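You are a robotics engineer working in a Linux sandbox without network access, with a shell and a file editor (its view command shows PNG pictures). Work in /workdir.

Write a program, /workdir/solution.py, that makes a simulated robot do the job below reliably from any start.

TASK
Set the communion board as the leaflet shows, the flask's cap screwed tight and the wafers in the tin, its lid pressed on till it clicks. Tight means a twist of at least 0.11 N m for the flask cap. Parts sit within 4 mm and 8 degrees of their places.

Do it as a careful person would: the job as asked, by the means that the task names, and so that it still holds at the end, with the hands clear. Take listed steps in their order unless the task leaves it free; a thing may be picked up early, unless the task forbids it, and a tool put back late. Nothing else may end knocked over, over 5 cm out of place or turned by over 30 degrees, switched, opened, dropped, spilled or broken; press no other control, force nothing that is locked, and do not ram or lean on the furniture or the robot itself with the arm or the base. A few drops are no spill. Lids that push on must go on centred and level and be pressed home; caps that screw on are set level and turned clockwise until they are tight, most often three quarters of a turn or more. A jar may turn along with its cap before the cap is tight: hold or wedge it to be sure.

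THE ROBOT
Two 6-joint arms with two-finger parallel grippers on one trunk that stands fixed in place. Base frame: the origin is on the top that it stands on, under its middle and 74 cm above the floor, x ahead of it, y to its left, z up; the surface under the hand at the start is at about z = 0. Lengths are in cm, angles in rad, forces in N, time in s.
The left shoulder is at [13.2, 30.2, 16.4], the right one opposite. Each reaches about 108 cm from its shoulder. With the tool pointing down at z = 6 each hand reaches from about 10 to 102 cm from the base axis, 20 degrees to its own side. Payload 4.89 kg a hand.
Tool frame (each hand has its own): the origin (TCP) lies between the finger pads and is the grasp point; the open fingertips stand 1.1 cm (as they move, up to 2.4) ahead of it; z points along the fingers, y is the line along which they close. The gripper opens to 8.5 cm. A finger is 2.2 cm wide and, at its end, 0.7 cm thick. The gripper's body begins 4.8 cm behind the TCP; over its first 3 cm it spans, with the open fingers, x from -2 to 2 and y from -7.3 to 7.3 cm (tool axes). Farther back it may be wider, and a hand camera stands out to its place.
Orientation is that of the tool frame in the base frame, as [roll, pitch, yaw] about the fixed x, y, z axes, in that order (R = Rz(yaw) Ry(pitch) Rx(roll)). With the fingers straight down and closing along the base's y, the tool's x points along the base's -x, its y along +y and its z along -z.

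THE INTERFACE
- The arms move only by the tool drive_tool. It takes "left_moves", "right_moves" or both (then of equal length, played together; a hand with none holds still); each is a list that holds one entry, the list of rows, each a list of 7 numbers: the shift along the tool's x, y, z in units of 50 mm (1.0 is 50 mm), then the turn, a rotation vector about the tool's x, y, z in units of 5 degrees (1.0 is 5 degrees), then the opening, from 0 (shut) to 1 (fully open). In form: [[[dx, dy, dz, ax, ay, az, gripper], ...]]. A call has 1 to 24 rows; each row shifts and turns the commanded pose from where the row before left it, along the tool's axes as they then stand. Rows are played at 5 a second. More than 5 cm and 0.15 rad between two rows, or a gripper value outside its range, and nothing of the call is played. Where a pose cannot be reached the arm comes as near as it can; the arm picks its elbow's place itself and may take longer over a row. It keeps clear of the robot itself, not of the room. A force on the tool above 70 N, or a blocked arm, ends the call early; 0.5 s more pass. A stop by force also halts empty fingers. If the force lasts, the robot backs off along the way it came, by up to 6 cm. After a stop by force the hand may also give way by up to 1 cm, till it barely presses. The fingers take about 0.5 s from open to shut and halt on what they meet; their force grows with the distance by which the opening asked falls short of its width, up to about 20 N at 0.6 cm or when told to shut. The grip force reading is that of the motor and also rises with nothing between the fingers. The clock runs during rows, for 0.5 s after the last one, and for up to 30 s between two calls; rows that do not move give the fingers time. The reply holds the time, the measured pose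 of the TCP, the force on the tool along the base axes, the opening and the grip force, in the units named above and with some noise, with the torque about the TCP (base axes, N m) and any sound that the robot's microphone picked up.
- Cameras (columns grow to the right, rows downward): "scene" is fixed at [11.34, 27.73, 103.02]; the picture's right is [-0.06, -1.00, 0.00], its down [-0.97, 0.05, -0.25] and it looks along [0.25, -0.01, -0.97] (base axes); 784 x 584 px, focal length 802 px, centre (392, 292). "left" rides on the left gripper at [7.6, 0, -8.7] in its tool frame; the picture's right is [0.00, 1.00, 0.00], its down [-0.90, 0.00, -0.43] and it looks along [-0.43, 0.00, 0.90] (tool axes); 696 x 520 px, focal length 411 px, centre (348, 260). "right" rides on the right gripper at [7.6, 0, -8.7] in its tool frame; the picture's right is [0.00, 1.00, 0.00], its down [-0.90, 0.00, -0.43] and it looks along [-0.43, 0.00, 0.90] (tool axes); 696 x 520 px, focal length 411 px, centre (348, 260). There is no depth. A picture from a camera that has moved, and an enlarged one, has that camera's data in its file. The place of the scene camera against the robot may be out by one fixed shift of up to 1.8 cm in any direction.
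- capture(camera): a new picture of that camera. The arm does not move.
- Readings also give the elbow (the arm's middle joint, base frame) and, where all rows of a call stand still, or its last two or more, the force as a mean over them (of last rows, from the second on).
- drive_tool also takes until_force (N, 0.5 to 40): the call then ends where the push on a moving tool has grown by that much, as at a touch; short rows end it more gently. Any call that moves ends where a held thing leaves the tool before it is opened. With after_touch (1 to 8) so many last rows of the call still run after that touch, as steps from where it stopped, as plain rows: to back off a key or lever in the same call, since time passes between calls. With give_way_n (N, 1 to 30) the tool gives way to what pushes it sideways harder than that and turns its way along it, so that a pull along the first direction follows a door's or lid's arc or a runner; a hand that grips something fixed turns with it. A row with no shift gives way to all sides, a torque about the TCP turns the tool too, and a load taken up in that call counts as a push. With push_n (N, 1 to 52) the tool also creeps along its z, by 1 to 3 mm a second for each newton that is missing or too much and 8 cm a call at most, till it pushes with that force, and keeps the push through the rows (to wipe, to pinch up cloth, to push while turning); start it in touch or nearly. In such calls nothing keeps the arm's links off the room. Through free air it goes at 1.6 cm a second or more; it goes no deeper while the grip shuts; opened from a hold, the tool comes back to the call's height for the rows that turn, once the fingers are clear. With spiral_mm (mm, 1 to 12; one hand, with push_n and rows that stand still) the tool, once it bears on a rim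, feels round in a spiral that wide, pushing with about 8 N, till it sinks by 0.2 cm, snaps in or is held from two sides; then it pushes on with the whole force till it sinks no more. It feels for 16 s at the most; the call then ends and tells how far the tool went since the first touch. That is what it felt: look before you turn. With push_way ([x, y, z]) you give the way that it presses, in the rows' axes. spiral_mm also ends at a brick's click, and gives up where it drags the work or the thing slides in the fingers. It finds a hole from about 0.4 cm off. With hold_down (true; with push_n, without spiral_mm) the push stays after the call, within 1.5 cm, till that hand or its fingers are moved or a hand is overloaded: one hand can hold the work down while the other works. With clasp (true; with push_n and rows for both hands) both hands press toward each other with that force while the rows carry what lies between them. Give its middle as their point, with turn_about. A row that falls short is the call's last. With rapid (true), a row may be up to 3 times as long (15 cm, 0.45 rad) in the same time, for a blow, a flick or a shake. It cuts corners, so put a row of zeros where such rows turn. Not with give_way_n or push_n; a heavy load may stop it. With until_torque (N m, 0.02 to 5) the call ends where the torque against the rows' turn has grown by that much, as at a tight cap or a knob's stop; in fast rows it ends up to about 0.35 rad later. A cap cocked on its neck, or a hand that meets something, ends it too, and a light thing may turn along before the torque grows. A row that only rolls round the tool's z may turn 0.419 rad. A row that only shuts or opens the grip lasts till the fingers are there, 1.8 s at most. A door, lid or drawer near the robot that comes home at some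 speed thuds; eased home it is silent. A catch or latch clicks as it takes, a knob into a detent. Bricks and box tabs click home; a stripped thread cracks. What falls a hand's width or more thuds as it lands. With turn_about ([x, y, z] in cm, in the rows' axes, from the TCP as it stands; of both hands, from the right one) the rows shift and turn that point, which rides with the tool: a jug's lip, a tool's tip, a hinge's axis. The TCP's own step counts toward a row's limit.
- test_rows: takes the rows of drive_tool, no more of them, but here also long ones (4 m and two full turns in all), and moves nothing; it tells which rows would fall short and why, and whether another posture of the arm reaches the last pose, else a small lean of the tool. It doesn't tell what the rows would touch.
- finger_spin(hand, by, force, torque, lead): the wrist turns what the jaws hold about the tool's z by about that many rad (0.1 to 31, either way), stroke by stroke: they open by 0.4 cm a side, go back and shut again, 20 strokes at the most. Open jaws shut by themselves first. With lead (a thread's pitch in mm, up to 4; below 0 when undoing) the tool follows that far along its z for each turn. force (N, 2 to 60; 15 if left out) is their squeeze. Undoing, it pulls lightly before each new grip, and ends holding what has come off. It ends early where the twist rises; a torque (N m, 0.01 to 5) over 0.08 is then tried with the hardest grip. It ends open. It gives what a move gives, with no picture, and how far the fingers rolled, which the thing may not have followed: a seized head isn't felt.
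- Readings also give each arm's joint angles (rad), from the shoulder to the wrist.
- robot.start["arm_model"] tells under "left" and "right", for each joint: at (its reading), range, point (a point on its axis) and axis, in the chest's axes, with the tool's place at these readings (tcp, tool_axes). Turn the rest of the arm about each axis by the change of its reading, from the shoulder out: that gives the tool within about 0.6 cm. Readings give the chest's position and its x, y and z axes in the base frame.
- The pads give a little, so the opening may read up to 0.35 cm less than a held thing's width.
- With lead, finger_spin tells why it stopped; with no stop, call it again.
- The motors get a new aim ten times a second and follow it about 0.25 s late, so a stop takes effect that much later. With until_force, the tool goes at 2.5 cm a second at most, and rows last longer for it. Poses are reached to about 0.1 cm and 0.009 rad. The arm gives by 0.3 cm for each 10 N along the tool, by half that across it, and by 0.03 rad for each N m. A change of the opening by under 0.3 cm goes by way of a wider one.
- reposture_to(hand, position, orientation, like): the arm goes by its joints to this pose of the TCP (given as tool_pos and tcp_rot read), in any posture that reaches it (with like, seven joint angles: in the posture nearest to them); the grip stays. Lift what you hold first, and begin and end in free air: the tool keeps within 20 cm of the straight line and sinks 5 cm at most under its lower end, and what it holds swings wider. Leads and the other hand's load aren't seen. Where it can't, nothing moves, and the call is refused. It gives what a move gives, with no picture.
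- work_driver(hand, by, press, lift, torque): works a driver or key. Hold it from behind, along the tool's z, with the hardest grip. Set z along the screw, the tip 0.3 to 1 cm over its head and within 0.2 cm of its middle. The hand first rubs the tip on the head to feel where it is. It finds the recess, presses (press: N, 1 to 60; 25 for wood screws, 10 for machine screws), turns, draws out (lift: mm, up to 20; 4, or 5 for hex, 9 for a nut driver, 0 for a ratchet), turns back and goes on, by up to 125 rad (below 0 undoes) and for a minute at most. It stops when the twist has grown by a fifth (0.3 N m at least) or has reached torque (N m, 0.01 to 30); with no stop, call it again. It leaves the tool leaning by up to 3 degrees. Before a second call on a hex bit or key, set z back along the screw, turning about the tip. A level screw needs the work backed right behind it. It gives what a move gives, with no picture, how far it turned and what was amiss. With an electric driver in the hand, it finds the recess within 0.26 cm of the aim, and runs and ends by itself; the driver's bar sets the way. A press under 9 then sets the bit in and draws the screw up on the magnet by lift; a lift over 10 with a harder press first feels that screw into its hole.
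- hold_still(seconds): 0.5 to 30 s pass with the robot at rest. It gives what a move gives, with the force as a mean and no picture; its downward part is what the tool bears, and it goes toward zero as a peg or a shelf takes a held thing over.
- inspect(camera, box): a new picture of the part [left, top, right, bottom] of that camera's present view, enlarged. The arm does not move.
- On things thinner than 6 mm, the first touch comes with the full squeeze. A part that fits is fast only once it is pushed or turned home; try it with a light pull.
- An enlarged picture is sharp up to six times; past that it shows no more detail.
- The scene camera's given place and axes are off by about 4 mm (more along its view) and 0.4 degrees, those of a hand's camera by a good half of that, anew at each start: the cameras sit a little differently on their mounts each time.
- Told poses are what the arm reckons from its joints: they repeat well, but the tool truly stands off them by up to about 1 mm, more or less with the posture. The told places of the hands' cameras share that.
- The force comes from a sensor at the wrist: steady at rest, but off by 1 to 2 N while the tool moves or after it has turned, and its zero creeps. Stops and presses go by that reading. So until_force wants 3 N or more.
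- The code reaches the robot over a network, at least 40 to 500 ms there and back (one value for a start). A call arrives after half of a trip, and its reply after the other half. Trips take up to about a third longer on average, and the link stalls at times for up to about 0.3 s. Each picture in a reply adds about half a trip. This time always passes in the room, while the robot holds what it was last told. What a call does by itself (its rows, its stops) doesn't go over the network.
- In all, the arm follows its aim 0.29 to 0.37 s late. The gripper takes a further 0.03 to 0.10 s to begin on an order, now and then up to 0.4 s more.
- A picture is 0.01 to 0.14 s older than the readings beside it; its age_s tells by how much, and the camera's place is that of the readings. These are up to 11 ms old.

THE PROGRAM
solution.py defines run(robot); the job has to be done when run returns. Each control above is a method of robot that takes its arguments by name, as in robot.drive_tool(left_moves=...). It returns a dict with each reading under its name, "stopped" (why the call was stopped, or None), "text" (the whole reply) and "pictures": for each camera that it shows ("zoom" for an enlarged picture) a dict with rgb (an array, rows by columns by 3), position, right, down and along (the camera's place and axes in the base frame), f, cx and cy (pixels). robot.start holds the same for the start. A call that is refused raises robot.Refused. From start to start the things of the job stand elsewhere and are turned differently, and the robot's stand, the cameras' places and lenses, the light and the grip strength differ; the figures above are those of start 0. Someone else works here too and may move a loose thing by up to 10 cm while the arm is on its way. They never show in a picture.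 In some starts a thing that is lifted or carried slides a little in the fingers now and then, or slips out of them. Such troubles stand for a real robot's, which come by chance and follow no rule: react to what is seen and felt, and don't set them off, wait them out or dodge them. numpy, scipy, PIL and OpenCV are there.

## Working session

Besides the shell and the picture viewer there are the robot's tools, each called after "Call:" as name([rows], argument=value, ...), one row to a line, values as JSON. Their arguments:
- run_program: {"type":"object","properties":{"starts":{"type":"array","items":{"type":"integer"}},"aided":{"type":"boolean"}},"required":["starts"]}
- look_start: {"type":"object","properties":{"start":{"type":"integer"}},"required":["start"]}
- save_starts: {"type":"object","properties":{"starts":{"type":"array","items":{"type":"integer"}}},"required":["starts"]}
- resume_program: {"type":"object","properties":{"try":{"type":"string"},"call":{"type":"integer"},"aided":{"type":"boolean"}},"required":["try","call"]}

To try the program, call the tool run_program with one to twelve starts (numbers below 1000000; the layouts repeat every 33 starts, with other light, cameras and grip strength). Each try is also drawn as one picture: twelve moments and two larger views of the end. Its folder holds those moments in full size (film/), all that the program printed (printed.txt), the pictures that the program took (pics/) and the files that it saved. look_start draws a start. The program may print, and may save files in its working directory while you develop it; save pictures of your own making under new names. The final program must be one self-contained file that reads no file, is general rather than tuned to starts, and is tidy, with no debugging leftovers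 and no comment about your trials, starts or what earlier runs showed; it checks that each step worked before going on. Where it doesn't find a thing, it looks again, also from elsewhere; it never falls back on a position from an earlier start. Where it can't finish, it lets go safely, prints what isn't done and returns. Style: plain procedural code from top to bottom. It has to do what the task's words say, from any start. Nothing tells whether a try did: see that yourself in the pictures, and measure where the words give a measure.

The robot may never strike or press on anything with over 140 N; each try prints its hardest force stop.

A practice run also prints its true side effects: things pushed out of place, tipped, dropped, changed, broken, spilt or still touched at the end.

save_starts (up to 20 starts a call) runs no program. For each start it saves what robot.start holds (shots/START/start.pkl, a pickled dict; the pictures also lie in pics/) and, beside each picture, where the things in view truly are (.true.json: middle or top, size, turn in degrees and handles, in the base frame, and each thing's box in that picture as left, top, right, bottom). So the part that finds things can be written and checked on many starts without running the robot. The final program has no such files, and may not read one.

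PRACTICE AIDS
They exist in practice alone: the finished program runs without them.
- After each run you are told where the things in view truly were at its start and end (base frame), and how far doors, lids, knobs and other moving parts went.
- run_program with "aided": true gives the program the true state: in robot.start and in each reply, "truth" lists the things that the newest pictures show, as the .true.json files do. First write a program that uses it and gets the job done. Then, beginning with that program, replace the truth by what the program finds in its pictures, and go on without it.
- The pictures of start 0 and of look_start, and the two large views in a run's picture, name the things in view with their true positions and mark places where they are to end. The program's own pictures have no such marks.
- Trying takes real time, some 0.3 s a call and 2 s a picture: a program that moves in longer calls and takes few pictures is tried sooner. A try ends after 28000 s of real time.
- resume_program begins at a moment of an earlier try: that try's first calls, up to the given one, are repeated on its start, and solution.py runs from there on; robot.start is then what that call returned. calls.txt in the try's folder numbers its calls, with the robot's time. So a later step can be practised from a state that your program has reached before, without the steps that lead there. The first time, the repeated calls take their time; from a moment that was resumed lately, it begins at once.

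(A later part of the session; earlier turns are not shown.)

```bash
cd /workdir && cat src/6_stock.py; cat tmp/ds.py tmp/ed.py tmp/lg.sh dev/trace.py
```

```text
# ---------------------------------------------------------------- keeping track of things

def look(cell, hand):
    view = view_of(cell, hand, cell["robot"].capture(camera=hand)["pictures"][hand])
    if not cell["load"]:
        carve(cell, view)
        cell["views"] = cell["views"][-17:] + [view]
    return view


def loose_parts(cell, kind=""):
    return [thing for thing in cell["things"]
            if thing["kind"] in GRIP and "step" not in thing and thing["kind"].endswith(kind)]


def missing_kinds(cell):
    have = [name_of(thing["kind"]) for thing in [*cell["things"], *cell["load"].values()]]
    return [kind for kind in GRIP if have.count(kind) < sum(step[0] == kind for step in STEPS)]


def seat_pose(cell, step):
    _, place, foot, _ = step
    board = cell["board"]["pose"]
    return np.array([*placed(board, [[*place, foot]])[0], board[3], 0])


def seated_part(cell, step, hand):
    """A step's part as it sits when it has just been set in its place.  A cover has yet to be made fast."""
    pose = raised(seat_pose(cell, step), THREAD_LENGTH * (step[0] == "cap"))
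    return {"kind": step[0], "pose": pose, "step": step, "set by": hand, "fast": step[0] not in COVERS}


def part_of(cell, step):
    return next((thing for thing in cell["things"] if thing.get("step") == step), None)


def open_steps(cell):
    done = [thing["step"] for thing in cell["things"] if thing.get("fast")]
    return [step for step in STEPS if step not in done]


def set_board(cell, pose):
    """Note where the board is, and with it what has been set on it."""
    cell["board"]["pose"] = pose * [1, 1, 1, 1, 0]
    for thing in cell["things"]:
        if "step" in thing:
            thing["pose"][[0, 1, 3]] = seat_pose(cell, thing["step"])[[0, 1, 3]]


def open_ground(cell, near=None):
    """Points of the table and the board where a part could rest: not deep inside unknown clutter."""
    low, high = WORK_AREA if near is None else (near[:2] - 22, near[:2] + 22)
    ground = ground_grid(low, high, 0.25, 0).reshape(-1, 3)
    bare = ndimage.uniform_filter(np.float32(cell["clutter"] == 0), 11)
    ground = ground[ndimage.map_coordinates(bare, (ground[:, :2] - WORK_AREA[0]).T, order=1) > 0.3]
    return ground + BOARD_TOP * UP * (distance_to("board", cell["board"]["pose"], ground + UP) < 0)[:, None]


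def take_stock(cell, near=None):
    """Look through the recent pictures for the parts that are missing.  One that fell may lie, or be in its place."""
    chart_clutter(cell)
    ground, found = open_ground(cell, near), []
    for kind in missing_kinds(cell):
        fell = kind in cell["fallen"]
        points = ground[fell | (ground[:, 2] == 0)]
        ways = [(kind, 0.0)] + [(shape, tilt) for shape, tilt in LYING.items() if fell and shape.endswith(kind)]
        for shape, tilt in ways if len(points) else ():
            found += [(score, weight, {"kind": shape, "pose": pose})
                      for score, weight, pose in candidates(cell["views"], shape, points, tilt)]
        for step in {step[1]: step for step in open_steps(cell)[::-1]}.values():
            if fell and step[0] == kind and not part_of(cell, step):
                thing = seated_part(cell, step, cell["worker"])
                scores, weights = likeness(cell["views"], kind, thing["pose"], nearby(0.25), cell["things"])
                found.append((scores.max(), weights.max() + 0.5, thing))
    for score, weight, thing in sorted(found, key=lambda entry: -entry[0]):
        kind, pose = thing["kind"], thing["pose"]
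        apart = thing_gaps(cell["things"], carried(pose, np.pad(core_of(kind), [(0, 0), (0, 1)]))).min()
        if kind == "cap" and pose[4] < 0.1 and has_hole(cell["views"], kind, pose):
            continue
        needed = KIT[kind]["match"] if abs(pose[4]) < 0.1 else KIT[kind].get("lying match", 0.46)
        sure = weight > 0.7 and score > needed + 0.1 * max(1.5 - weight, 0)
        if name_of(kind) in missing_kinds(cell) and sure and (apart > -0.1 or "step" in thing):
            cell["things"].append(thing)
            cell["seen"].add(name_of(kind))
    chart_clutter(cell)


def lose(cell, thing, upset=False):
    """A part is not where it was; until it is found again, the ground round that place counts as taken."""
    cell["things"], cell["views"], cell["last place"] = others_than(cell, thing), [], thing["pose"]
    if upset:
        cell["fallen"].add(name_of(thing["kind"]))
    around = np.linalg.norm(ground_grid(*WORK_AREA, 1.0, 0)[..., :2] - thing["pose"][:2], axis=-1) < 13
    cell["clutter"][around] = np.maximum(cell["clutter"][around], np.ceil(height_of(thing["kind"])))
    chart_clutter(cell)


def look_down_on(cell, place, height, roll):
    """A picture of a place from above, by whichever hand can take it, the wrist turned about this far."""
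    for hand in sorted(SIDE, key=lambda hand: hand != cell["worker"]):
        try:
            return look_with(cell, hand, place, height, roll)
        except Setback:
            continue
    raise Setback(f"no hand can look at {np.round(place[:2])}")


def look_with(cell, hand, place, height, roll):
    level = np.arange(-12, 13, 4)
    shifts = np.array(list(product(level, level, (0, 3, 8), (0, -0.5, 0.5), [0])))
    poses = shifts + [place[0], place[1], height, 0, 0]
    poses[:, 3] += posture(cell, hand, poses)["heading"] + roll
    if hand not in cell["load"]:
        cell["gap"][hand] = WIDE_OPEN
    go_to_best(cell, hand, poses, np.linalg.norm(shifts * [0.3, 0.3, 0.3, 3, 0], axis=1))
    return look(cell, hand)


def search(cell, kinds):
    """Look from more and more places, first where a part was last seen, till no part of these kinds is missing."""
    near = cell.pop("last place", None)
    for roll in () if near is None else (0.0, 2.1, -2.1):
        with suppress(Setback):
            look_down_on(cell, near, 24, roll)
        if roll:
            cell["fallen"].update(kinds)
        if len(cell["views"]) > 1:
            take_stock(cell, near)
        if not set(kinds) & set(missing_kinds(cell)):
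            return
    for hand, pose, heading in LOOKOUTS + [("right", pose, 2.6) for pose in OVERVIEW]:
        cell["gap"][hand] = WIDE_OPEN
        with suppress(Setback):
            park = park_pose(cell, OTHER[hand], np.clip(heading, *swing_range(cell, OTHER[hand])))
            go_to(cell, hand, np.array(pose, float), park)
            look(cell, hand)
            take_stock(cell)
        if not set(kinds) & set(missing_kinds(cell)):
            return
        cell["fallen"].update(missing_kinds(cell))
    raise Setback("not found: " + ", ".join(missing_kinds(cell)))


def recognise(cell, view, thing, extra=(), reach=1.0):
    """Fit a known thing to a new picture: its pose, whether it matches there, and whether it is well in sight."""
    kind, others, shifts = thing["kind"], [*others_than(cell, thing), *extra], nearby(reach)
    scores = likeness([view], kind, thing["pose"], shifts, others)[0] - 0.1 * np.linalg.norm(shifts, axis=1)
    pose = thing["pose"] + [*shifts[scores.argmax()], 0, 0]
    spread = (0.2, 0.2, 0.05 if kind == "board" else 0.001, 0.1, 0.001)
    reaches = (2.5, 1.5, 1.5) if len(turns_of(kind, pose)) > 2 else (8, 5, 3, 2, 1.5)
    pose = fit_pose([view], kind, pose, spread, reaches=reaches, others=others)
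    score, weight = likeness([view], kind, pose, others=others)
    return pose, score[0] > 0.8 * KIT[kind]["match"], weight[0] > 1.3


def check_surroundings(cell, view, target):
    """Measure a part from a close picture, and see that the things round it are still there.  Raises if not."""
    pose, matches, _ = recognise(cell, view, target)
    gone = [] if matches else [target]
    for thing in [cell["board"], *loose_parts(cell)]:
        sight = view["position"] - middle_of(thing["kind"], thing["pose"])
        if thing is not target and thing["kind"] not in cell["doubted"] and np.hypot(*sight[:2]) < 1.2 * sight[2]:
            _, matches, well_seen = recognise(cell, view, thing)
            if well_seen and not matches:
                gone.append(thing)
                cell["doubted"].add(thing["kind"])
    for thing in gone:
        relocate_board(cell) if thing is cell["board"] else lose(cell, thing)
    if gone:
        cell["views"].append(view)
        carve(cell, view)
        raise Setback(f"the {gone[0]['kind']} is not where it was")
    target["pose"] = pose


def is_seated(cell, view, thing):
    pose, matches, _ = recognise(cell, view, thing)
    return matches and np.linalg.norm(pose[:2] - thing["pose"][:2]) < (0.6 if thing["kind"] == "wafers" else 0.4)


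def check_board(cell):
    """Look the board over.  A part that shows in its place from none of three sides has to be found and set again."""
    doubtful = list({thing["step"][1]: thing for thing in cell["things"] if "step" in thing}.values())
    for roll in (0.0, 2.1, -2.1):
        view = look_down_on(cell, (doubtful[0] if roll else cell["board"])["pose"], 20, roll)
        pose, matches, _ = recognise(cell, view, cell["board"])
        set_board(cell, pose) if matches else relocate_board(cell)
        doubtful = [thing for thing in doubtful if not is_seated(cell, view, thing)]
        if not doubtful:
            return
    for thing in doubtful:
        lose(cell, thing, upset=True)
    check_board(cell)


def relocate_board(cell):
    views = []
    for roll in (0.0, 2.1, -2.1):
        views.append(look_down_on(cell, cell["board"]["pose"], 28, roll))
        pose, score = find_board(views)
        if score > KIT["board"]["match"]:
            set_board(cell, pose)
            return
    raise Setback("the board is not to be seen")


def fit_mount(cell, views, values, reaches):
    """Refine the board's pose together with the camera's shift and turn on its mount."""
    return fit(lambda trial: [(remounted(view, trial[5:]), "board", trial[:5]) for view in views], values,
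               [1, 1, 0.05, 0.1, 0.001, 0.3, 0.3, 0.3, 0.006, 0.006, 0.006], reaches, others_than(cell, cell["board"]))


def calibrate(cell, hand):
    """Find how a hand's camera really sits on its mount, from pictures of the board with the wrist turned 3 ways."""
    board = cell["board"]
    views = [look_with(cell, hand, board["pose"], z, roll) for roll, z in ((2.1, 16), (0, 14), (-2.1, 16))]
    seeming = np.concatenate([recognise(cell, view, board, reach=2.0)[0][:3] for view in views])
    effects = np.concatenate([np.hstack([np.eye(3, 2), -view["axes"]]) for view in views])
    x, y, *shift = np.linalg.lstsq(effects, seeming, rcond=None)[0]
    values = fit_mount(cell, views, [x, y, *board["pose"][2:], *shift, 0, 0, 0], (12, 8, 6, 4, 2.5, 1.5))
    for view in views:
        if likeness([remounted(view, values[5:])], "board", values[:5], others=others_than(cell, board))[0] < 0.55:
            relocate_board(cell)
            raise Setback("the board is not where it was")
    values = fit_mount(cell, [view for view in cell["views"] if view["camera"] == hand], values, (2.5, 1.5, 1.5))
    cell["mount"][hand] = values[5:]
    cell["views"] = [remounted(view, cell["mount"].get(view["camera"], np.zeros(6))) for view in cell["views"]]
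    set_board(cell, values[:5])


def survey(cell):
    """Lift the left hand out of the way, look the table over with the right, and find the board and the parts."""
    cell["things"], cell["views"] = [], []
    chart_clutter(cell)
    travel(cell, "left", park_pose(cell, "left", heading_of(cell, "left")))
    for pose in OVERVIEW:
        with suppress(Setback):
            travel(cell, "right", np.array(pose, float))
            look(cell, "right")
    if not cell["views"]:
        raise Setback("the table cannot be looked over")
    pose, score = find_board(cell["views"])
    if score < KIT["board"]["match"]:
        raise Setback("the board is not to be seen")
    cell["board"] = {"kind": "board", "pose": pose}
    cell["things"] = [cell["board"]]
    chart_clutter(cell)
    calibrate(cell, "right")
    take_stock(cell)
import sys,time; sys.path.insert(0,'tmp')
import u as U, glob, pickle, json
import numpy as np
np.set_printoptions(precision=3,suppress=True,linewidth=200)
for f in sorted(glob.glob('src/[1-9]_*.py')): exec(compile(open(f).read(),f,'exec'))
NAME={'communion cup':'cup','juice flask':'flask','wafer pack':'wafers','footed plate':'plate','brass cross':'cross','flask cap':'cap','tin lid':'lid','bread tin':'tin','communion board':'board'}
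def mkcell(s):
    st=pickle.load(open(f'shots/{s%33}/start.pkl','rb'))
    return dict(robot=None,reading=st,heard='',gap={h:8.5 for h in SIDE},base={h:np.add(st['arm_model'][h]['point'][0],st['chest position']) for h in SIDE},greens={},mount={})
def truth(T):
    return [dict(kind=NAME[t['name']],pose=np.array([*t['centre'][:2],0,np.radians(t['yaw']),0])) for t in T if t['name'] in NAME]
def dataset(s):
    D,T=pickle.load(open(f'runs/013_start{s}/data.pkl','rb')); cell=mkcell(s)
    fs=[f for f in sorted(glob.glob(f'runs/013_start{s}/pics/*.png')) if '000_' not in f]; V=[]
    for d,f in zip(D,fs):
        d['rgb']=U.load(f)['rgb']; cell['reading']=d['reading']
        v=view_of(cell,d['cam'],d); v.update(tag=d['tag'],rgb=d['rgb'],file=f); V.append(v)
    return cell,V,truth(T)
def draw(v,things,k=2,mask=True,occl=False):
    im=v['rgb'].astype(float); im=(im/255)**.7*255
    if mask: im[v['range']<900]=im[v['range']<900]*.6+[60,0,60]
    im=cv2.resize(im.astype(np.uint8),None,fx=k,fy=k,interpolation=cv2.INTER_CUBIC)
    for t in things:
        p,n=outline(v,t['kind'],t['pose'],[o for o in things if o is not t] if occl else ())
        for q in project(v,placed(t['pose'],p)):
            if abs(q).max()<2000: cv2.circle(im,tuple(int(round(a)) for a in (q+.5)*k-.5),1,(0,255,255),-1)
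    return im
def crop(v,t,things=None,k=4,size=400,**kw):
    c=(project(v,middle_of(t['kind'],t['pose']))+.5)*k
    return cv2.getRectSubPix(draw(v,things or [t],k,**kw),(size,size),tuple(np.round(c)+.5))
def sheet(ims,cols,f='tmp/a.png'):
    h=max(i.shape[0] for i in ims); w=max(i.shape[1] for i in ims)
    W=np.zeros((h*-(-len(ims)//cols),w*cols,3),np.uint8)
    for i,m in enumerate(ims): W[h*(i//cols):,w*(i%cols):][:m.shape[0],:m.shape[1]]=m
    U.save(f,W)
def calibrated(s):
    cell,V,T=dataset(s); M=pickle.load(open('tmp/mounts.pkl','rb'))
    V=[remounted(v,M[s,v['camera']][5:]) if (s,v['camera']) in M else v for v in V]
    return cell,V,T
def runviews(d,sel=None):
    P=pickle.load(open(f'{d}/data.pkl','rb'))
    fs=sorted([f for f in glob.glob(f'{d}/pics/*.png') if '/000_' not in f],key=lambda f:int(f.split('/')[-1].split('_')[0])); V=[]; greens={}
    assert len(fs)==len(P),(len(fs),len(P))
    for i,(p,f) in enumerate(zip(P,fs)):
        if sel and not sel(p) and i>2: continue
        cell=dict(p['cell'],greens=greens,views=[]); pic=dict(p['pic'],rgb=U.load(f)['rgb'])
        v=view_of(cell,p['cam'],pic); v.update(rgb=pic['rgb'],file=f,cell=cell,call=p['call'],by=p['by'],truth=p['truth'])
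        if not sel or sel(p): V.append(v)
    return V
import re,glob
def _find(s):
    r=[f for f in glob.glob('src/[1-9]_*.py')+['dev/trace.py'] if s in open(f).read()]
    assert len(r)==1,(s,r); assert open(r[0]).read().count(s)==1,(s,'many'); return r[0]
def rep(a,b):
    f=_find(a); t=open(f).read(); open(f,'w').write(t.replace(a,b))
def fn(name,new):
    f=_find('\ndef %s('%name); t=open(f).read(); i=t.index('\ndef %s('%name)+1
    m=re.search(r'\n\n\n',t[i:]); j=i+m.start() if m else len(t.rstrip('\n'))
    new=new.strip('\n'); open(f,'w').write(t[:i]+new+t[j:] if new else t[:i-3]+t[j:])
#!/bin/sh
# short log of a run
grep -v "cand\|  see\|hold [GC]\|landing\|^\[[0-9 ]*\]     " runs/$1/log.txt | cut -c1-${2:-200}


# ================= development tracing (not part of the final file)
import pickle as _pk, time as _tm, traceback as _tb
np.set_printoptions(precision=2,suppress=True,linewidth=220)
_L=[]; _P=[]; _S={}
def _log(*a):
    c=_S.get('cell'); _L.append('[%d %.0f] '%(_S.get('n',0),c['reading']['time_s'] if c else 0)+' '.join(str(x) for x in a))
def _state(cell):
    return _pk.loads(_pk.dumps({k:({a:b for a,b in v.items() if a not in('pictures','text')} if k=='reading' else v.astype(np.int8) if k=='clutter' else v) for k,v in cell.items() if k not in('robot','views','leeway','greens')}))
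class _R:
    def __init__(s,r): s.r=r; s.start=r.start; s.Refused=r.Refused
    def __getattr__(s,name):
        def f(**kw):
            _S['n']=_S.get('n',0)+1
            r=getattr(s.r,name)(**kw)
            if name=='capture':
                p={k:v for k,v in r['pictures'][kw['camera']].items() if k!='rgb'}
                _P.append(dict(pic=p,cam=kw['camera'],call=_S['n'],cell=_state(_S['cell']),truth=r.get('truth'),by=[x.name for x in _tb.extract_stack() if x.name!='g'][-3]))
            elif name=='test_rows':
                if 'fall short' in r['text']: _log('  test_rows:',r['text'][:200])
            else:
                h='left' if 'left_moves' in kw else 'right'
                ex={k:v for k,v in kw.items() if 'moves' not in k}
                if ex or r['stopped'] or r.get('heard') or 'out of reach' in r['text']:
                    _log('   ',h[0],ex,r[h+'_tool_pos'],'F',r[h+'_ft_force'],'Tz',r[h+'_torque'][2],'g',r[h+'_finger_gap'],(r['stopped'] or '').replace('the force on the tool changed by as much as was asked','touch').split('): ')[-1].split('; the comm')[0][:70],r.get('heard') or '',[v[:150] for k,v in r.items() if 'out of reach' in k or 'spiral' in k] or '')
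            return r
        return f
def _wrap(name,after=None,before=None):
    f=globals()[name]
    def g(*a,**k):
        b=before(*a,**k) if before else None; t=_tm.process_time()
        r=f(*a,**k); _S['dt']=_tm.process_time()-t; _S['b']=b
        if after: after(r,*a,**k)
        return r
    globals()[name]=g
def _th(t): return '%s%s'%(t['kind'],t['pose'])
_wrap('attempt',before=lambda c,a,*x:(_S.update(cell=c),_log('==',a.__name__,*x)))
_wrap('recover',before=lambda c:_log('!! SETBACK',__import__('sys').exc_info()[1]))
_wrap('take_stock',lambda r,c,*a:_log('stock %.1fs'%_S['dt'],len(c['views']),'views',*[_th(t) for t in c['things'][_S['b']:]],'missing',missing_kinds(c)),lambda c,*a:len(c['things']))
_wrap('candidates',lambda r,v,k,g,t=0,**kw:_log('   cand',k,'%.2f'%t,*['%.2f/%.1f(%.0f,%.0f)'%(s,w,*p[:2]) for s,w,p in r[:6 if k=='cup' else 3]]))
_wrap('calibrate',lambda r,c,h:_log('calib',h,c['mount'][h][:3],np.degrees(c['mount'][h][3:]),c['board']['pose']))
_wrap('plan_step',lambda r,c,s:_log('plan %.1fs'%_S['dt'],_th(r[0]),r[1]['hand'],'cost %.1f'%r[1]['cost'],'pick',r[1]['pick'],'park %.2f'%r[1]['park'][3],'' if r[1]['goal']['step'] else 'ASIDE'))
_wrap('find_route',lambda r,c,h,g:_log('  route',h,g,None if r is None else len(r),'%.1fs'%_S['dt']) if r is None or _S['dt']>2 else None)
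def _rec(r,c,v,t,extra=(),reach=1):
    s,w=likeness([v],t['kind'],r[0],others=[*others_than(c,t),*extra])
    _log('  see',t['kind'],(r[0]-t['pose'])[:4],'%.2f/%.1f'%(s[0],w[0]),'' if r[1] else 'NO')
_wrap('recognise',_rec)
_wrap('check_hold',lambda r,c,h,v,p:_log('  hold',{GRIPPED:'G',CARRIED:'C',BUMPED:'B'}[p],c['load'][h]['kind'],c['load'][h]['hold']-_S['b'],'%.2f'%likeness([v],c['load'][h]['kind'],part_at(hand_pose(c,h),c['load'][h]['hold']),any_colour=True)[0][0],'gap',finger_gap(c,h)),lambda c,h,v,p:c['load'][h]['hold'].copy())
_wrap('line_up',lambda r,c,h,g:_log('  landing',r))
_wrap('tighten',lambda r,*a:_log('twist',r))
_F=[]
_wrap('find_route',lambda r,c,h,g:_F.append((_S['n'],_state(c),h,g)) if r is None else None)
_run=run
def run(robot):
    try: _run(_R(robot))
    finally:
        open('log.txt','w').write('\n'.join(_L)+'\n'); _pk.dump(_P,open('data.pkl','wb')); _pk.dump(_F,open('fails.pkl','wb'))
```

```bash
cd /workdir && cat src/5_plan.py
```

```text
# ---------------------------------------------------------------- what is in the way

def carve(cell, view):
    """What lies between a camera and bare table top is empty: lower the map of unknown clutter accordingly."""
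    bare = cv2.erode(cv2.medianBlur(view["table"], 7), np.ones((3, 3))) * (view["range"] > 900)
    for z in range(0, CLUTTER_TOP, 2):
        empty = sample(bare, project(view, ground_grid(*WORK_AREA, 1.0, z))) > 0
        cell["clutter"][empty] = np.minimum(cell["clutter"][empty], z)


def chart_clutter(cell):
    """Strike the known things from the clutter map and work out the distance to the rest.

    Only the leaflets stand over 10 cm high.  They are well ahead of the robot and lean away from it:
    clutter there is taken to rise no faster than they do from its near edge, and not to fall again behind.
    """
    ground = ground_grid(*WORK_AREA, 1.0, 0)
    for thing in cell["things"]:
        for z in (1.0, 2.8):
            cell["clutter"][distance_to(thing["kind"], thing["pose"], ground + z * UP) < 1.6] = 0
    for base in cell["base"].values():
        cell["clutter"][np.linalg.norm(ground[..., :2] - base[:2], axis=-1) < 10] = 0
    heights, depth, highest = ndimage.grey_opening(cell["clutter"], 2), 0, 0
    for x, row in zip(ground[:, 0, 0], heights):
        depth, highest = (depth + 1) * (row > 0) * (x > 20), np.maximum(highest, row) * (row > 0)
        row[:] = np.minimum(highest, np.maximum(10, 1.4 * depth + 2))
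    solid = np.arange(CLUTTER_TOP + 10) < heights[..., None]
    cell["leeway"] = ndimage.distance_transform_edt(~solid) - ndimage.distance_transform_edt(solid)


def clutter_gap(cell, balls):
    index = np.moveaxis(balls[..., :3] - [*WORK_AREA[0], 0], -1, 0)
    return (ndimage.map_coordinates(cell["leeway"], index, order=1, mode="nearest") - balls[..., 3]).min(-1)


def thing_gaps(things, balls):
    """For each thing and each set of balls, their least distance, counted up to 5 cm."""
    gaps = np.full((len(things) + 1, *balls.shape[:-1]), 5.0)
    for gap, thing in zip(gaps, things):
        kind, pose = thing["kind"], thing["pose"]
        apart = np.linalg.norm(balls[..., :3] - middle_of(kind, pose), axis=-1) - balls[..., 3]
        near = apart < 1.2 * radius_of(kind) + height_of(kind) / 2 + 5
        gap[near] = np.minimum(distance_to(kind, pose, balls[near][:, :3]) - balls[near][:, 3], 5)
    return gaps.min(-1)


def others_than(cell, thing):
    return [other for other in cell["things"] if other is not thing]


def part_balls(kind):
    points = edges_of(kind)[:, :3]
    points = points[::len(points) // 60 | 1]
    return np.column_stack([points, np.zeros(len(points))])


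def moving_balls(cell, hand, poses, gap):
    """The hand and the arm's outer links, these with an allowance for their housings."""
    arm = posture(cell, hand, poses)
    links = [(arm["upper"][:, 4:], 2.5), (arm["fore"], 3.5), (arm["wrist"], 1.3)]
    return np.concatenate([carried(poses, hand_balls(gap)), *[balls + [0, 0, 0, more] for balls, more in links]], 1)


def swing_range(cell, hand):
    """The headings between which an arm can swing without the low end of its upper arm sweeping over something.

    A tall part that has not been seen yet may stand behind the left arm, or anywhere before any part has been.
    """
    now, ends, limits = heading_of(cell, hand), (-3.0, 3.0), []
    if hand == "left" and {"cross", "flask"} - cell["seen"]:
        ends = (-3.0 if cell["seen"] else now, max(now, cell["first heading"]))
    for end in ends:
        headings = np.linspace(now, end, 60)
        arm = posture(cell, hand, np.array([park_pose(cell, hand, heading) for heading in headings]))
        gaps = thing_gaps(cell["things"], np.concatenate([arm["shoulder"], arm["upper"][:, :1] + [0, 0, 0, 3.8]], 1))
        clear = (gaps > np.minimum(0.5, gaps[:, :1] - 0.01)).all(0)
        limits.append(headings[np.cumprod(clear).sum() - 1])
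    return limits


def within_reach(cell, hand, poses, limits):
    arm = posture(cell, hand, poses)
    return arm["ok"] & (limits[0] - 0.02 < arm["heading"]) & (arm["heading"] < limits[1] + 0.02)


# ---------------------------------------------------------------- getting about

def crossing(base, start, end, bulge, hump):
    """Poses from start to end: straight if the bulge is None, else round the arm's base and bulging to one side."""
    fine, swell = np.linspace(start, end, 200), np.sin(np.linspace(0, np.pi, 200))
    fine[:, 2] += hump * swell
    if bulge is not None:
        one, two = complex(*(start[:2] - base[:2])), complex(*(end[:2] - base[:2]))
        arc = np.linspace(abs(one), abs(two), 200) * np.exp(1j * np.linspace(np.angle(one), np.angle(two), 200))
        arc += 1j * bulge * swell * np.exp(1j * np.angle(two - one))
        fine[:, :2] = base[:2] + np.column_stack([arc.real, arc.imag])
    change = np.diff(fine, axis=0)
    rows = np.maximum(np.linalg.norm(change[:, :3], axis=1) / 3.5, np.linalg.norm(change[:, 3:], axis=1) / 0.11)
    marks = np.linspace(0, rows.sum(), int(rows.sum()) + 2)[1:-1]
    return [*fine[1:][np.searchsorted(rows.cumsum(), marks)], end]


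def routes(cell, hand, start, goal):
    """Ways from start to goal as (length, rise, crossing, descent), the shorter first.  An empty hand goes high."""
    levels = [{z, z + 2.5, z + 5, *[level for level in (12, CRUISE, 24, 34, 48) if level > min(z, 30)]}
              for z in (start[2], goal[2])]
    span, shapes = np.linalg.norm(goal[:2] - start[:2]), []
    for first, last, bulge, hump in product(*levels, (None, 0, -8, 8, -17, 17), (0, 6)):
        length = abs(first - start[2]) + np.hypot(span, last - first) + abs(last - goal[2]) + hump + abs(bulge or 0)
        length += 3 * (hand not in cell["load"]) * (max(CRUISE - first, 0) + max(CRUISE - last, 0))
        shapes.append((length, raised(start, first - start[2]), raised(goal, last - goal[2]), bulge, hump))
    for length, first, last, bulge, hump in sorted(shapes, key=lambda shape: shape[0]):
        yield (length, steps_to(start, first, 3), crossing(cell["base"][hand], first, last, bulge, hump),
               steps_to(last, goal, 3))


def route_risk(cell, hand, poses, aloft, gap):
    """What it costs, as a length, to pass things and clutter as closely as these poses do; infinite if too close."""
    balls, load = moving_balls(cell, hand, poses, gap), cell["load"].get(hand)
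    if load:
        balls = np.concatenate([balls, carried(part_at(poses, load["hold"]), part_balls(load["kind"]))], 1)
    known = np.minimum(thing_gaps(cell["things"], balls).min(0), (balls[..., 2] - balls[..., 3]).min(1))
    unknown = clutter_gap(cell, balls)
    for risk, margin, doubt in ((0, 2.0, 2.0), (25, 1.3, 1.0), (60, 0.6, 0.3), (150, 0.6, -2.0)):
        if (known[aloft].min() > margin and known.min() > min(known[0], known[-1], 0.6) - 0.3
                and unknown[aloft].min() > doubt and unknown.min() > min(unknown[0], unknown[-1], doubt) - 0.5):
            return risk
    return np.inf


def find_route(cell, hand, goal):
    """Poses that lead to the goal with room to spare, or None."""
    start, goal, other = hand_pose(cell, hand), unwound(cell, hand, goal)[0], hand_pose(cell, OTHER[hand])
    gap, limits = max(finger_gap(cell, hand), cell["gap"][hand]), swing_range(cell, hand)
    start_room, goal_room = self_clearance(cell, hand, np.array([start, goal]), gap, other)
    needed, best, least = min(SELF_MARGIN - 1, start_room - 0.2), None, np.inf
    for length, rise, over, descent in routes(cell, hand, start, goal):
        if length >= least or goal_room < max(SELF_MARGIN - 0.5, needed):
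            break
        poses = np.array([start, *rise, *over, *descent])
        if not within_reach(cell, hand, poses[2:], limits).all():
            continue
        cost = length + route_risk(cell, hand, poses, slice(len(rise), -len(descent)), gap)
        if cost < least and (room := self_clearance(cell, hand, poses[2:], gap, other).min()) > needed:
            cost += 30 * max(min(SELF_MARGIN + 0.3, start_room, goal_room) - room, 0)
            if cost < least and robot_agrees(cell, hand, poses[1:]):
                best, least = [*rise, rise[-1], *over, over[-1], *descent], cost
            elif cost < least:
                needed = min(room, needed + 0.4) + 0.1
    return best


def travel(cell, hand, goal, route=None):
    """Take the hand to a pose, gently if it carries something.  A pose that it fails to get to is shunned."""
    route = route or find_route(cell, hand, goal)
    if route and hand in cell["load"]:
        route = [pose for pair in zip([hand_pose(cell, hand), *route], route) for pose in steps_to(*pair, 2.0)]
    if route is None or play(cell, hand, rows_through(cell, hand, route), rest=1):
        if hand in cell["load"] and not is_holding(cell, hand):
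            raise Setback(f"the {cell['load'][hand]['kind']} slipped out of the fingers")
        cell["shunned"][hand].append(goal)
        raise Setback(f"the {hand} hand {'was stopped on its' if route else 'has no clear'} way to {goal[:3].round()}")


def parking_places(cell, hand):
    """Where an idle arm may wait, each place with its cost, cheapest first.  It stays put while the other carries."""
    if cell["load"]:
        return [(0.0, hand_pose(cell, hand))]
    now, limits = heading_of(cell, hand), swing_range(cell, hand)
    parks = [(price, np.clip(heading, *limits)) for heading, price in PARKS[hand]]
    parks = sorted((price + 0.5 * (abs(heading - now) > 0.1), heading) for price, heading in parks)
    return [(price, park_pose(cell, hand, heading)) for price, heading in parks]


def crowding(cell, hand, poses, gap, things):
    """For each pose, a cost that grows as the arm nears things or its limits; infinite beyond them."""
    balls, arm, limits = moving_balls(cell, hand, poses, gap), posture(cell, hand, poses), swing_range(cell, hand)
    gaps, unknown = thing_gaps(things, balls), clutter_gap(cell, balls)
    cost = 4 * np.exp(-np.maximum(gaps, 0) / 0.5).sum(0) + 3 * np.exp(-unknown / 1.2)
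    cost += 3 * (abs(arm["roll"]) > 2.75) + 4 * (abs(arm["heading"][:, None] - limits).min(1) < 0.04)
    cost += 0.12 * abs(arm["roll"] - posture(cell, hand, hand_pose(cell, hand)[None])["roll"])
    for pose in cell["shunned"][hand]:
        alike = np.abs(axes_of(poses) - axes_of(pose)).max(axis=(1, 2)) < 0.4
        cost += 6 * alike * (np.linalg.norm(poses[:, :2] - pose[:2], axis=1) < 3)
    usable = within_reach(cell, hand, poses, limits) & (gaps.min(0) > 0.1) & (unknown > -2)
    return np.where(usable & ((balls[..., 2] - 1.2 * balls[..., 3]).min(1) > 0.1), cost, np.inf)


def choose(cell, hand, stations, limit=np.inf):
    """Take one pose at each station, and a waiting place for the other arm that leaves room for them all.

    A station is (poses, their costs, finger gap, how far above them the hand must also get).
    Returns (cost, waiting place, the index of the pose at each station), or None if nothing is cheaper than the limit.
    """
    best = None
    for price, park in parking_places(cell, OTHER[hand]):
        if price + sum(station[1].min() for station in stations) >= limit:
            break
        chosen = []
        for poses, costs, gap, lift in stations:
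            order = np.argsort(costs)[:np.isfinite(costs).sum()]
            room = np.minimum(*(self_clearance(cell, hand, raised(poses[order], up), gap, park) for up in (0, lift)))
            totals = np.where(room > SELF_MARGIN, costs[order] + 3 * np.exp(SELF_MARGIN - room), np.inf)
            chosen.append(order[totals.argmin()])
            price += totals.min()
        if price < limit:
            best, limit = (price, park, chosen), price
    return best


def go_to(cell, hand, goal, park):
    """Send the other arm to its waiting place, making way for it if need be, and this hand to its goal."""
    other = OTHER[hand]
    if np.linalg.norm(hand_pose(cell, other)[:3] - park[:3]) > 2:
        if not find_route(cell, other, park):
            travel(cell, hand, parking_places(cell, hand)[0][1])
        travel(cell, other, park)
    cell["worker"] = hand
    travel(cell, hand, goal)


def go_to_best(cell, hand, poses, costs=0.0, lift=0.0):
    """Bring the hand above the best of these poses, and return that pose's index."""
    gap = max(finger_gap(cell, hand), cell["gap"][hand])
    costs = costs + crowding(cell, hand, raised(poses, lift), gap, cell["things"])
    choice = choose(cell, hand, [(poses, costs, gap, lift)])
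    if choice is None:
        raise Setback(f"the {hand} hand cannot get to {np.round(poses[:, :3].mean(0))}")
    _, park, (index,) = choice
    go_to(cell, hand, raised(poses[index], lift), park)
    return index


# ---------------------------------------------------------------- choosing grips

def turns_of(kind, pose):
    """All the poses that leave a part standing or lying just as it is in this one, keeping the tilt."""
    if abs(np.sin(pose[4])) > 0.01:
        return pose[None]
    return pose + np.outer(np.arange(0, 2 * np.pi, np.pi / 12 if is_round(kind) else np.pi), [0, 0, 0, 1, 0])


def hold_for(kind, lean, ends, shift=0.0):
    """The part's pose in the hand, leaning this much, gripped as deeply as both ends of its trip allow; or None.

    Each end is (the part's tilt there, how far above its lowest point the fingertips must stay).
    With a shift the part is held near a corner of the pads, which gets them into tighter places.
    """
    width, height, bite = GRIP[kind]
    bite = min(bite, 0.8) if shift else bite
    for tilt, clear in ends:
        above, slant = resting(kind, 0, 0, tilt=tilt)[2] + height * np.cos(tilt) - clear, np.sin(tilt - lean)
        bite = min(bite, (above - 1.1 * abs(slant) + shift * slant) / max(np.cos(tilt - lean), 0.1))
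    if bite < (0.45 if is_round(kind) else 0.0):
        return None
    return np.array([shift - height * np.sin(lean), 0, bite - tip_ahead(width) - height * np.cos(lean), 0, lean])


def fingertip_height(poses, gap):
    return poses[..., 2] - tip_ahead(gap) * np.cos(poses[..., 4]) - 1.1 * abs(np.sin(poses[..., 4]))


def landing_poses(kind, hold, goal):
    """The hand's poses for each of the goal's: the part is down, or all but down with the fingertips at the rim."""
    poses = hand_for(goal["poses"], hold)
    poses[:, 2] += np.maximum(goal["ledge"] + 0.2 - fingertip_height(poses, GRIP[kind][0]), 0)
    return poses


def landing_station(cell, hand, kind, poses, goal):
    """Landing poses cost their crowding, and a little for having the camera on the side away from the board."""
    gap, camera = GRIP[kind][0] + RELEASE_ROOM, placed(poses, [[-7.6, 0, 8.7]])[:, 0, :2]
    outside = np.linalg.norm(camera - cell["board"]["pose"][:2], axis=1)
    costs = crowding(cell, hand, poses, gap, cell["things"]) + goal["costs"] + 0.04 * (outside - outside.min())
    return poses, costs, gap, goal["lift"] + 4


def look_lift(kind, pose, hand_poses):
    """How far above its gripping pose the hand stops for a last look."""
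    return top_of(kind, pose) + 2.2 - fingertip_height(hand_poses, GRIP[kind][0]).min()


def bars_left_arm(cell):
    """Whether the flask's place is so near the left shoulder that this arm cannot swing past once it is set."""
    return np.linalg.norm(seat_pose(cell, STEPS[0])[:2] - cell["base"]["left"][:2]) < 23


def plan_trip(cell, thing, goal, limit=np.inf):
    """The cheapest way to grip a part and land it at the goal, or None."""
    kind, pose, best = thing["kind"], thing["pose"], None
    width, landing = GRIP[kind][0], goal["poses"][0, 4]
    hands = ["right"] if goal["step"] and bars_left_arm(cell) else [cell["worker"], OTHER[cell["worker"]]]
    stances = [turns_of(kind, pose)]
    if len(stances[0]) == 1:
        stances.append((pose * [1, 1, 1, 1, -1] + [0, 0, 0, np.pi, 0])[None])
    clear = max(0.3, goal["ledge"] - goal["poses"][0, 2] + 0.2 - LONGEST_FALL)
    shifts = (0, 0.55, -0.55) + (0.85, -0.85, 1.1, -1.1) * (not goal["step"])
    for shift, notch, hand, stance in product(shifts, (0, 1, -1, 2, -2, 3, -3, 4, 5, 6), hands, stances):
        lean = wrap(stance[0, 4] - notch * np.pi / 12)
        tilts = wrap(np.array([stance[0, 4], landing]) - lean)
        price = (np.where(tilts > 0, 2, -3) * tilts).sum() + 5 * bool(goal["step"]) * tilts[1] ** 2 + 15 * shift ** 2
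        price += 1.5 * (hand != cell["worker"]) + (hand not in cell["mount"])
        hold = hold_for(kind, lean, [(stance[0, 4], 0.3), (landing, clear)], shift)
        if price >= limit or hold is None or not goal["tilts"][0] <= tilts[1] <= goal["tilts"][1]:
            continue
        picks, puts = hand_for(stance, hold), landing_poses(kind, hold, goal)
        picks[:, 4], puts[:, 4] = tilts
        stations = [(picks, crowding(cell, hand, picks, width + GRIP_ROOM, others_than(cell, thing)),
                     width + GRIP_ROOM, look_lift(kind, pose, picks))]
        if not choose(cell, hand, stations, limit - price):
            continue
        if choice := choose(cell, hand, [*stations, landing_station(cell, hand, kind, puts, goal)], limit - price):
            limit = price + choice[0]
            best = {"cost": limit, "hand": hand, "park": choice[1], "pick": picks[choice[2][0]],
                    "hold": hold, "goal": goal}
    return best
```

```bash
cd /workdir && sh tmp/lg.sh 033_start109 170 | sed -n 1,60p; cat tmp/when.py
```

```text
[0 0] == survey
[34 50] calib right [-0.08 -0.05  0.22] [ 0.21 -0.03 -0.19] [25.43 10.99 -0.02  4.7   0.  ]
[34 50] stock 11.8s 10 views lid[ 9.81 15.45 -0.   -0.   -0.  ] cap[36.04 29.99 -0.    0.   -0.  ] plate[38.63 18.06  0.    0.03 -0.  ] tin[30.62 37.89  0.   -0.01  0.  ]
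[34 50] == do_step ('flask', (-9.2, 3.0), 0.8, 2.4)
[34 50] plan 0.2s flask[31.64 45.79  0.    0.01 -0.  ] right cost 3.8 pick [31.73 45.7   4.69  5.5   0.26] park 0.83 
[50 82]   test_rows: right hand would fall short: row 8, 9, 10, 11 (row 8: the arm would meet the other arm; short by 1.5 cm and 0.052 rad; another posture of the arm rea
[62 101] == do_step ('cap', (-9.2, 3.0), 7.4, 8.6)
[62 101] plan 0.1s cap[36.04 29.99 -0.    0.   -0.  ] right cost 1.6 pick [36.04 29.99  2.69  0.79  0.  ] park 0.83 
[318 428] twist False
[436 583] twist False
[501 673] twist False
[501 673] !! SETBACK the cap does not come tight
[504 678] == do_step ('cap', (-9.2, 3.0), 7.4, 8.6)
[758 1005] twist False
[851 1129] twist False
[936 1245] twist False
[936 1245] !! SETBACK the cap does not come tight
[939 1250] == do_step ('cap', (-9.2, 3.0), 7.4, 8.6)
[1200 1585] twist False
[1291 1709] twist False
[1382 1833] twist False
[1382 1833] !! SETBACK the cap does not come tight
[1385 1839] == do_step ('cap', (-9.2, 3.0), 7.4, 8.6)
[1631 2156] twist False
[1791 2364] twist False
[1914 2520] !! SETBACK the cap is not under the fingers
[1918 2528] == do_step ('cap', (-9.2, 3.0), 7.4, 8.6)
[2170 2854] twist False
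[2240 2946] !! SETBACK the cap is not under the fingers
[2244 2954] == do_step ('cap', (-9.2, 3.0), 7.4, 8.6)
[2570 3365] !! SETBACK the cap is not under the fingers
[2574 3373] == do_step ('cap', (-9.2, 3.0), 7.4, 8.6)
[2833 3700] !! SETBACK the cap is not under the fingers
[2837 3709] == do_step ('tin', (8.8, 3.0), 0.8, 2.4)
[2837 3709] plan 0.5s tin[30.62 37.89  0.   -0.01  0.  ] right cost 4.2 pick [30.97 37.88  3.59  3.13 -0.26] park 0.83 
[2860 3730] !! SETBACK the tin slipped out of the fingers
[2865 3739] == do_step ('tin', (8.8, 3.0), 0.8, 2.4)
[2868 3739]   test_rows: right hand would fall short: row 9 (row 9: the arm would meet the other arm; short by 2.7 cm and 0.017 rad; another posture of the arm reaches th
[2871 3744] stock 5.5s 2 views tin[30.77 39.17  0.    0.01  0.  ] missing []
[2871 3744] plan 0.4s tin[30.77 39.17  0.    0.01  0.  ] right cost 4.3 pick [31.07 39.    3.59  5.77  0.26] park 0.83 
[2897 3783] == do_step ('wafers', (8.8, 3.0), 1.25, 3.8)
[2897 3783] plan 0.7s wafers[22.53 43.26 -0.   -0.01  0.  ] right cost 7.6 pick [22.85 42.94  4.76  5.49  0.26] park 0.20 
[2924 3822] == do_step ('lid', (8.8, 3.0), 3.3, 3.8)
[2924 3822] plan 0.1s lid[ 9.81 15.45 -0.   -0.   -0.  ] right cost 2.8 pick [ 9.81 15.45  2.34  0.52  0.  ] park 0.82 
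[2956 3864] == do_step ('plate', (1.6, 3.0), 0.8, 2.4)
[2956 3864] plan 0.1s plate[38.63 18.06  0.    0.03 -0.  ] right cost 2.1 pick [38.63 18.06  3.72  0.29  0.  ] park 0.82 
[2959 3870] !! SETBACK the plate is not where it was
[2959 3870] == do_step ('plate', (1.6, 3.0), 0.8, 2.4)
[2962 3874] stock 0.3s 2 views missing ['plate']
[2966 3882] stock 5.3s 3 views plate[42.99 24.7  -0.    0.04 -0.  ] missing []
[2966 3882] plan 0.2s plate[42.99 24.7  -0.    0.04 -0.  ] right cost 2.7 pick [42.99 24.7   3.72  3.18  0.  ] park 0.82 
[2989 3916] == do_step ('cross', (-4.2, 3.0), 0.8, 2.4)
[2989 3916] plan 0.2s cross[22.87 36.61 -0.    0.45 -0.  ] right cost 5.3 pick [23.   36.67  8.23  3.59 -0.26] park 0.20 
[3020 3960] == do_step ('cup', (-8.4, -4.2), 0.8, 2.4)
[3020 3960] plan 0.3s cup[37.98  7.77  0.    0.02  0.  ] right cost 1.9 pick [37.98  7.77  4.6   0.81  0.  ] park 2.88 
[3049 4002] == do_step ('cup', (-2.8, -4.2), 0.8, 2.4)
[3049 4002] plan 0.6s cup[42.47 46.22  0.    0.01  0.  ] right cost 3.8 pick [42.47 46.    4.57  4.72  0.26] park 2.88 
[3071 4037] == do_step ('cup', (2.8, -4.2), 0.8, 2.4)
[3071 4037] plan 0.5s cup[42.49 -0.96  0.   -0.02  0.  ] right cost 4.5 pick [42.34 -0.8   4.57  2.34  0.26] park 2.88 
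[3096 4074] == do_step ('cup', (8.4, -4.2), 0.8, 2.4)
import pickle,sys,numpy as np
np.set_printoptions(precision=2,suppress=True)
P=pickle.load(open(f'runs/{sys.argv[1]}/data.pkl','rb')); last=None; n=0
for p in P:
    t=[(x['centre'],x['tilt']) for x in p['truth'] or [] if sys.argv[2] in x['name']]
    if t:
        if t!=last: print('(last same',n,')',p['call'],p['by'],t)
        last=t; n=p['call']
```

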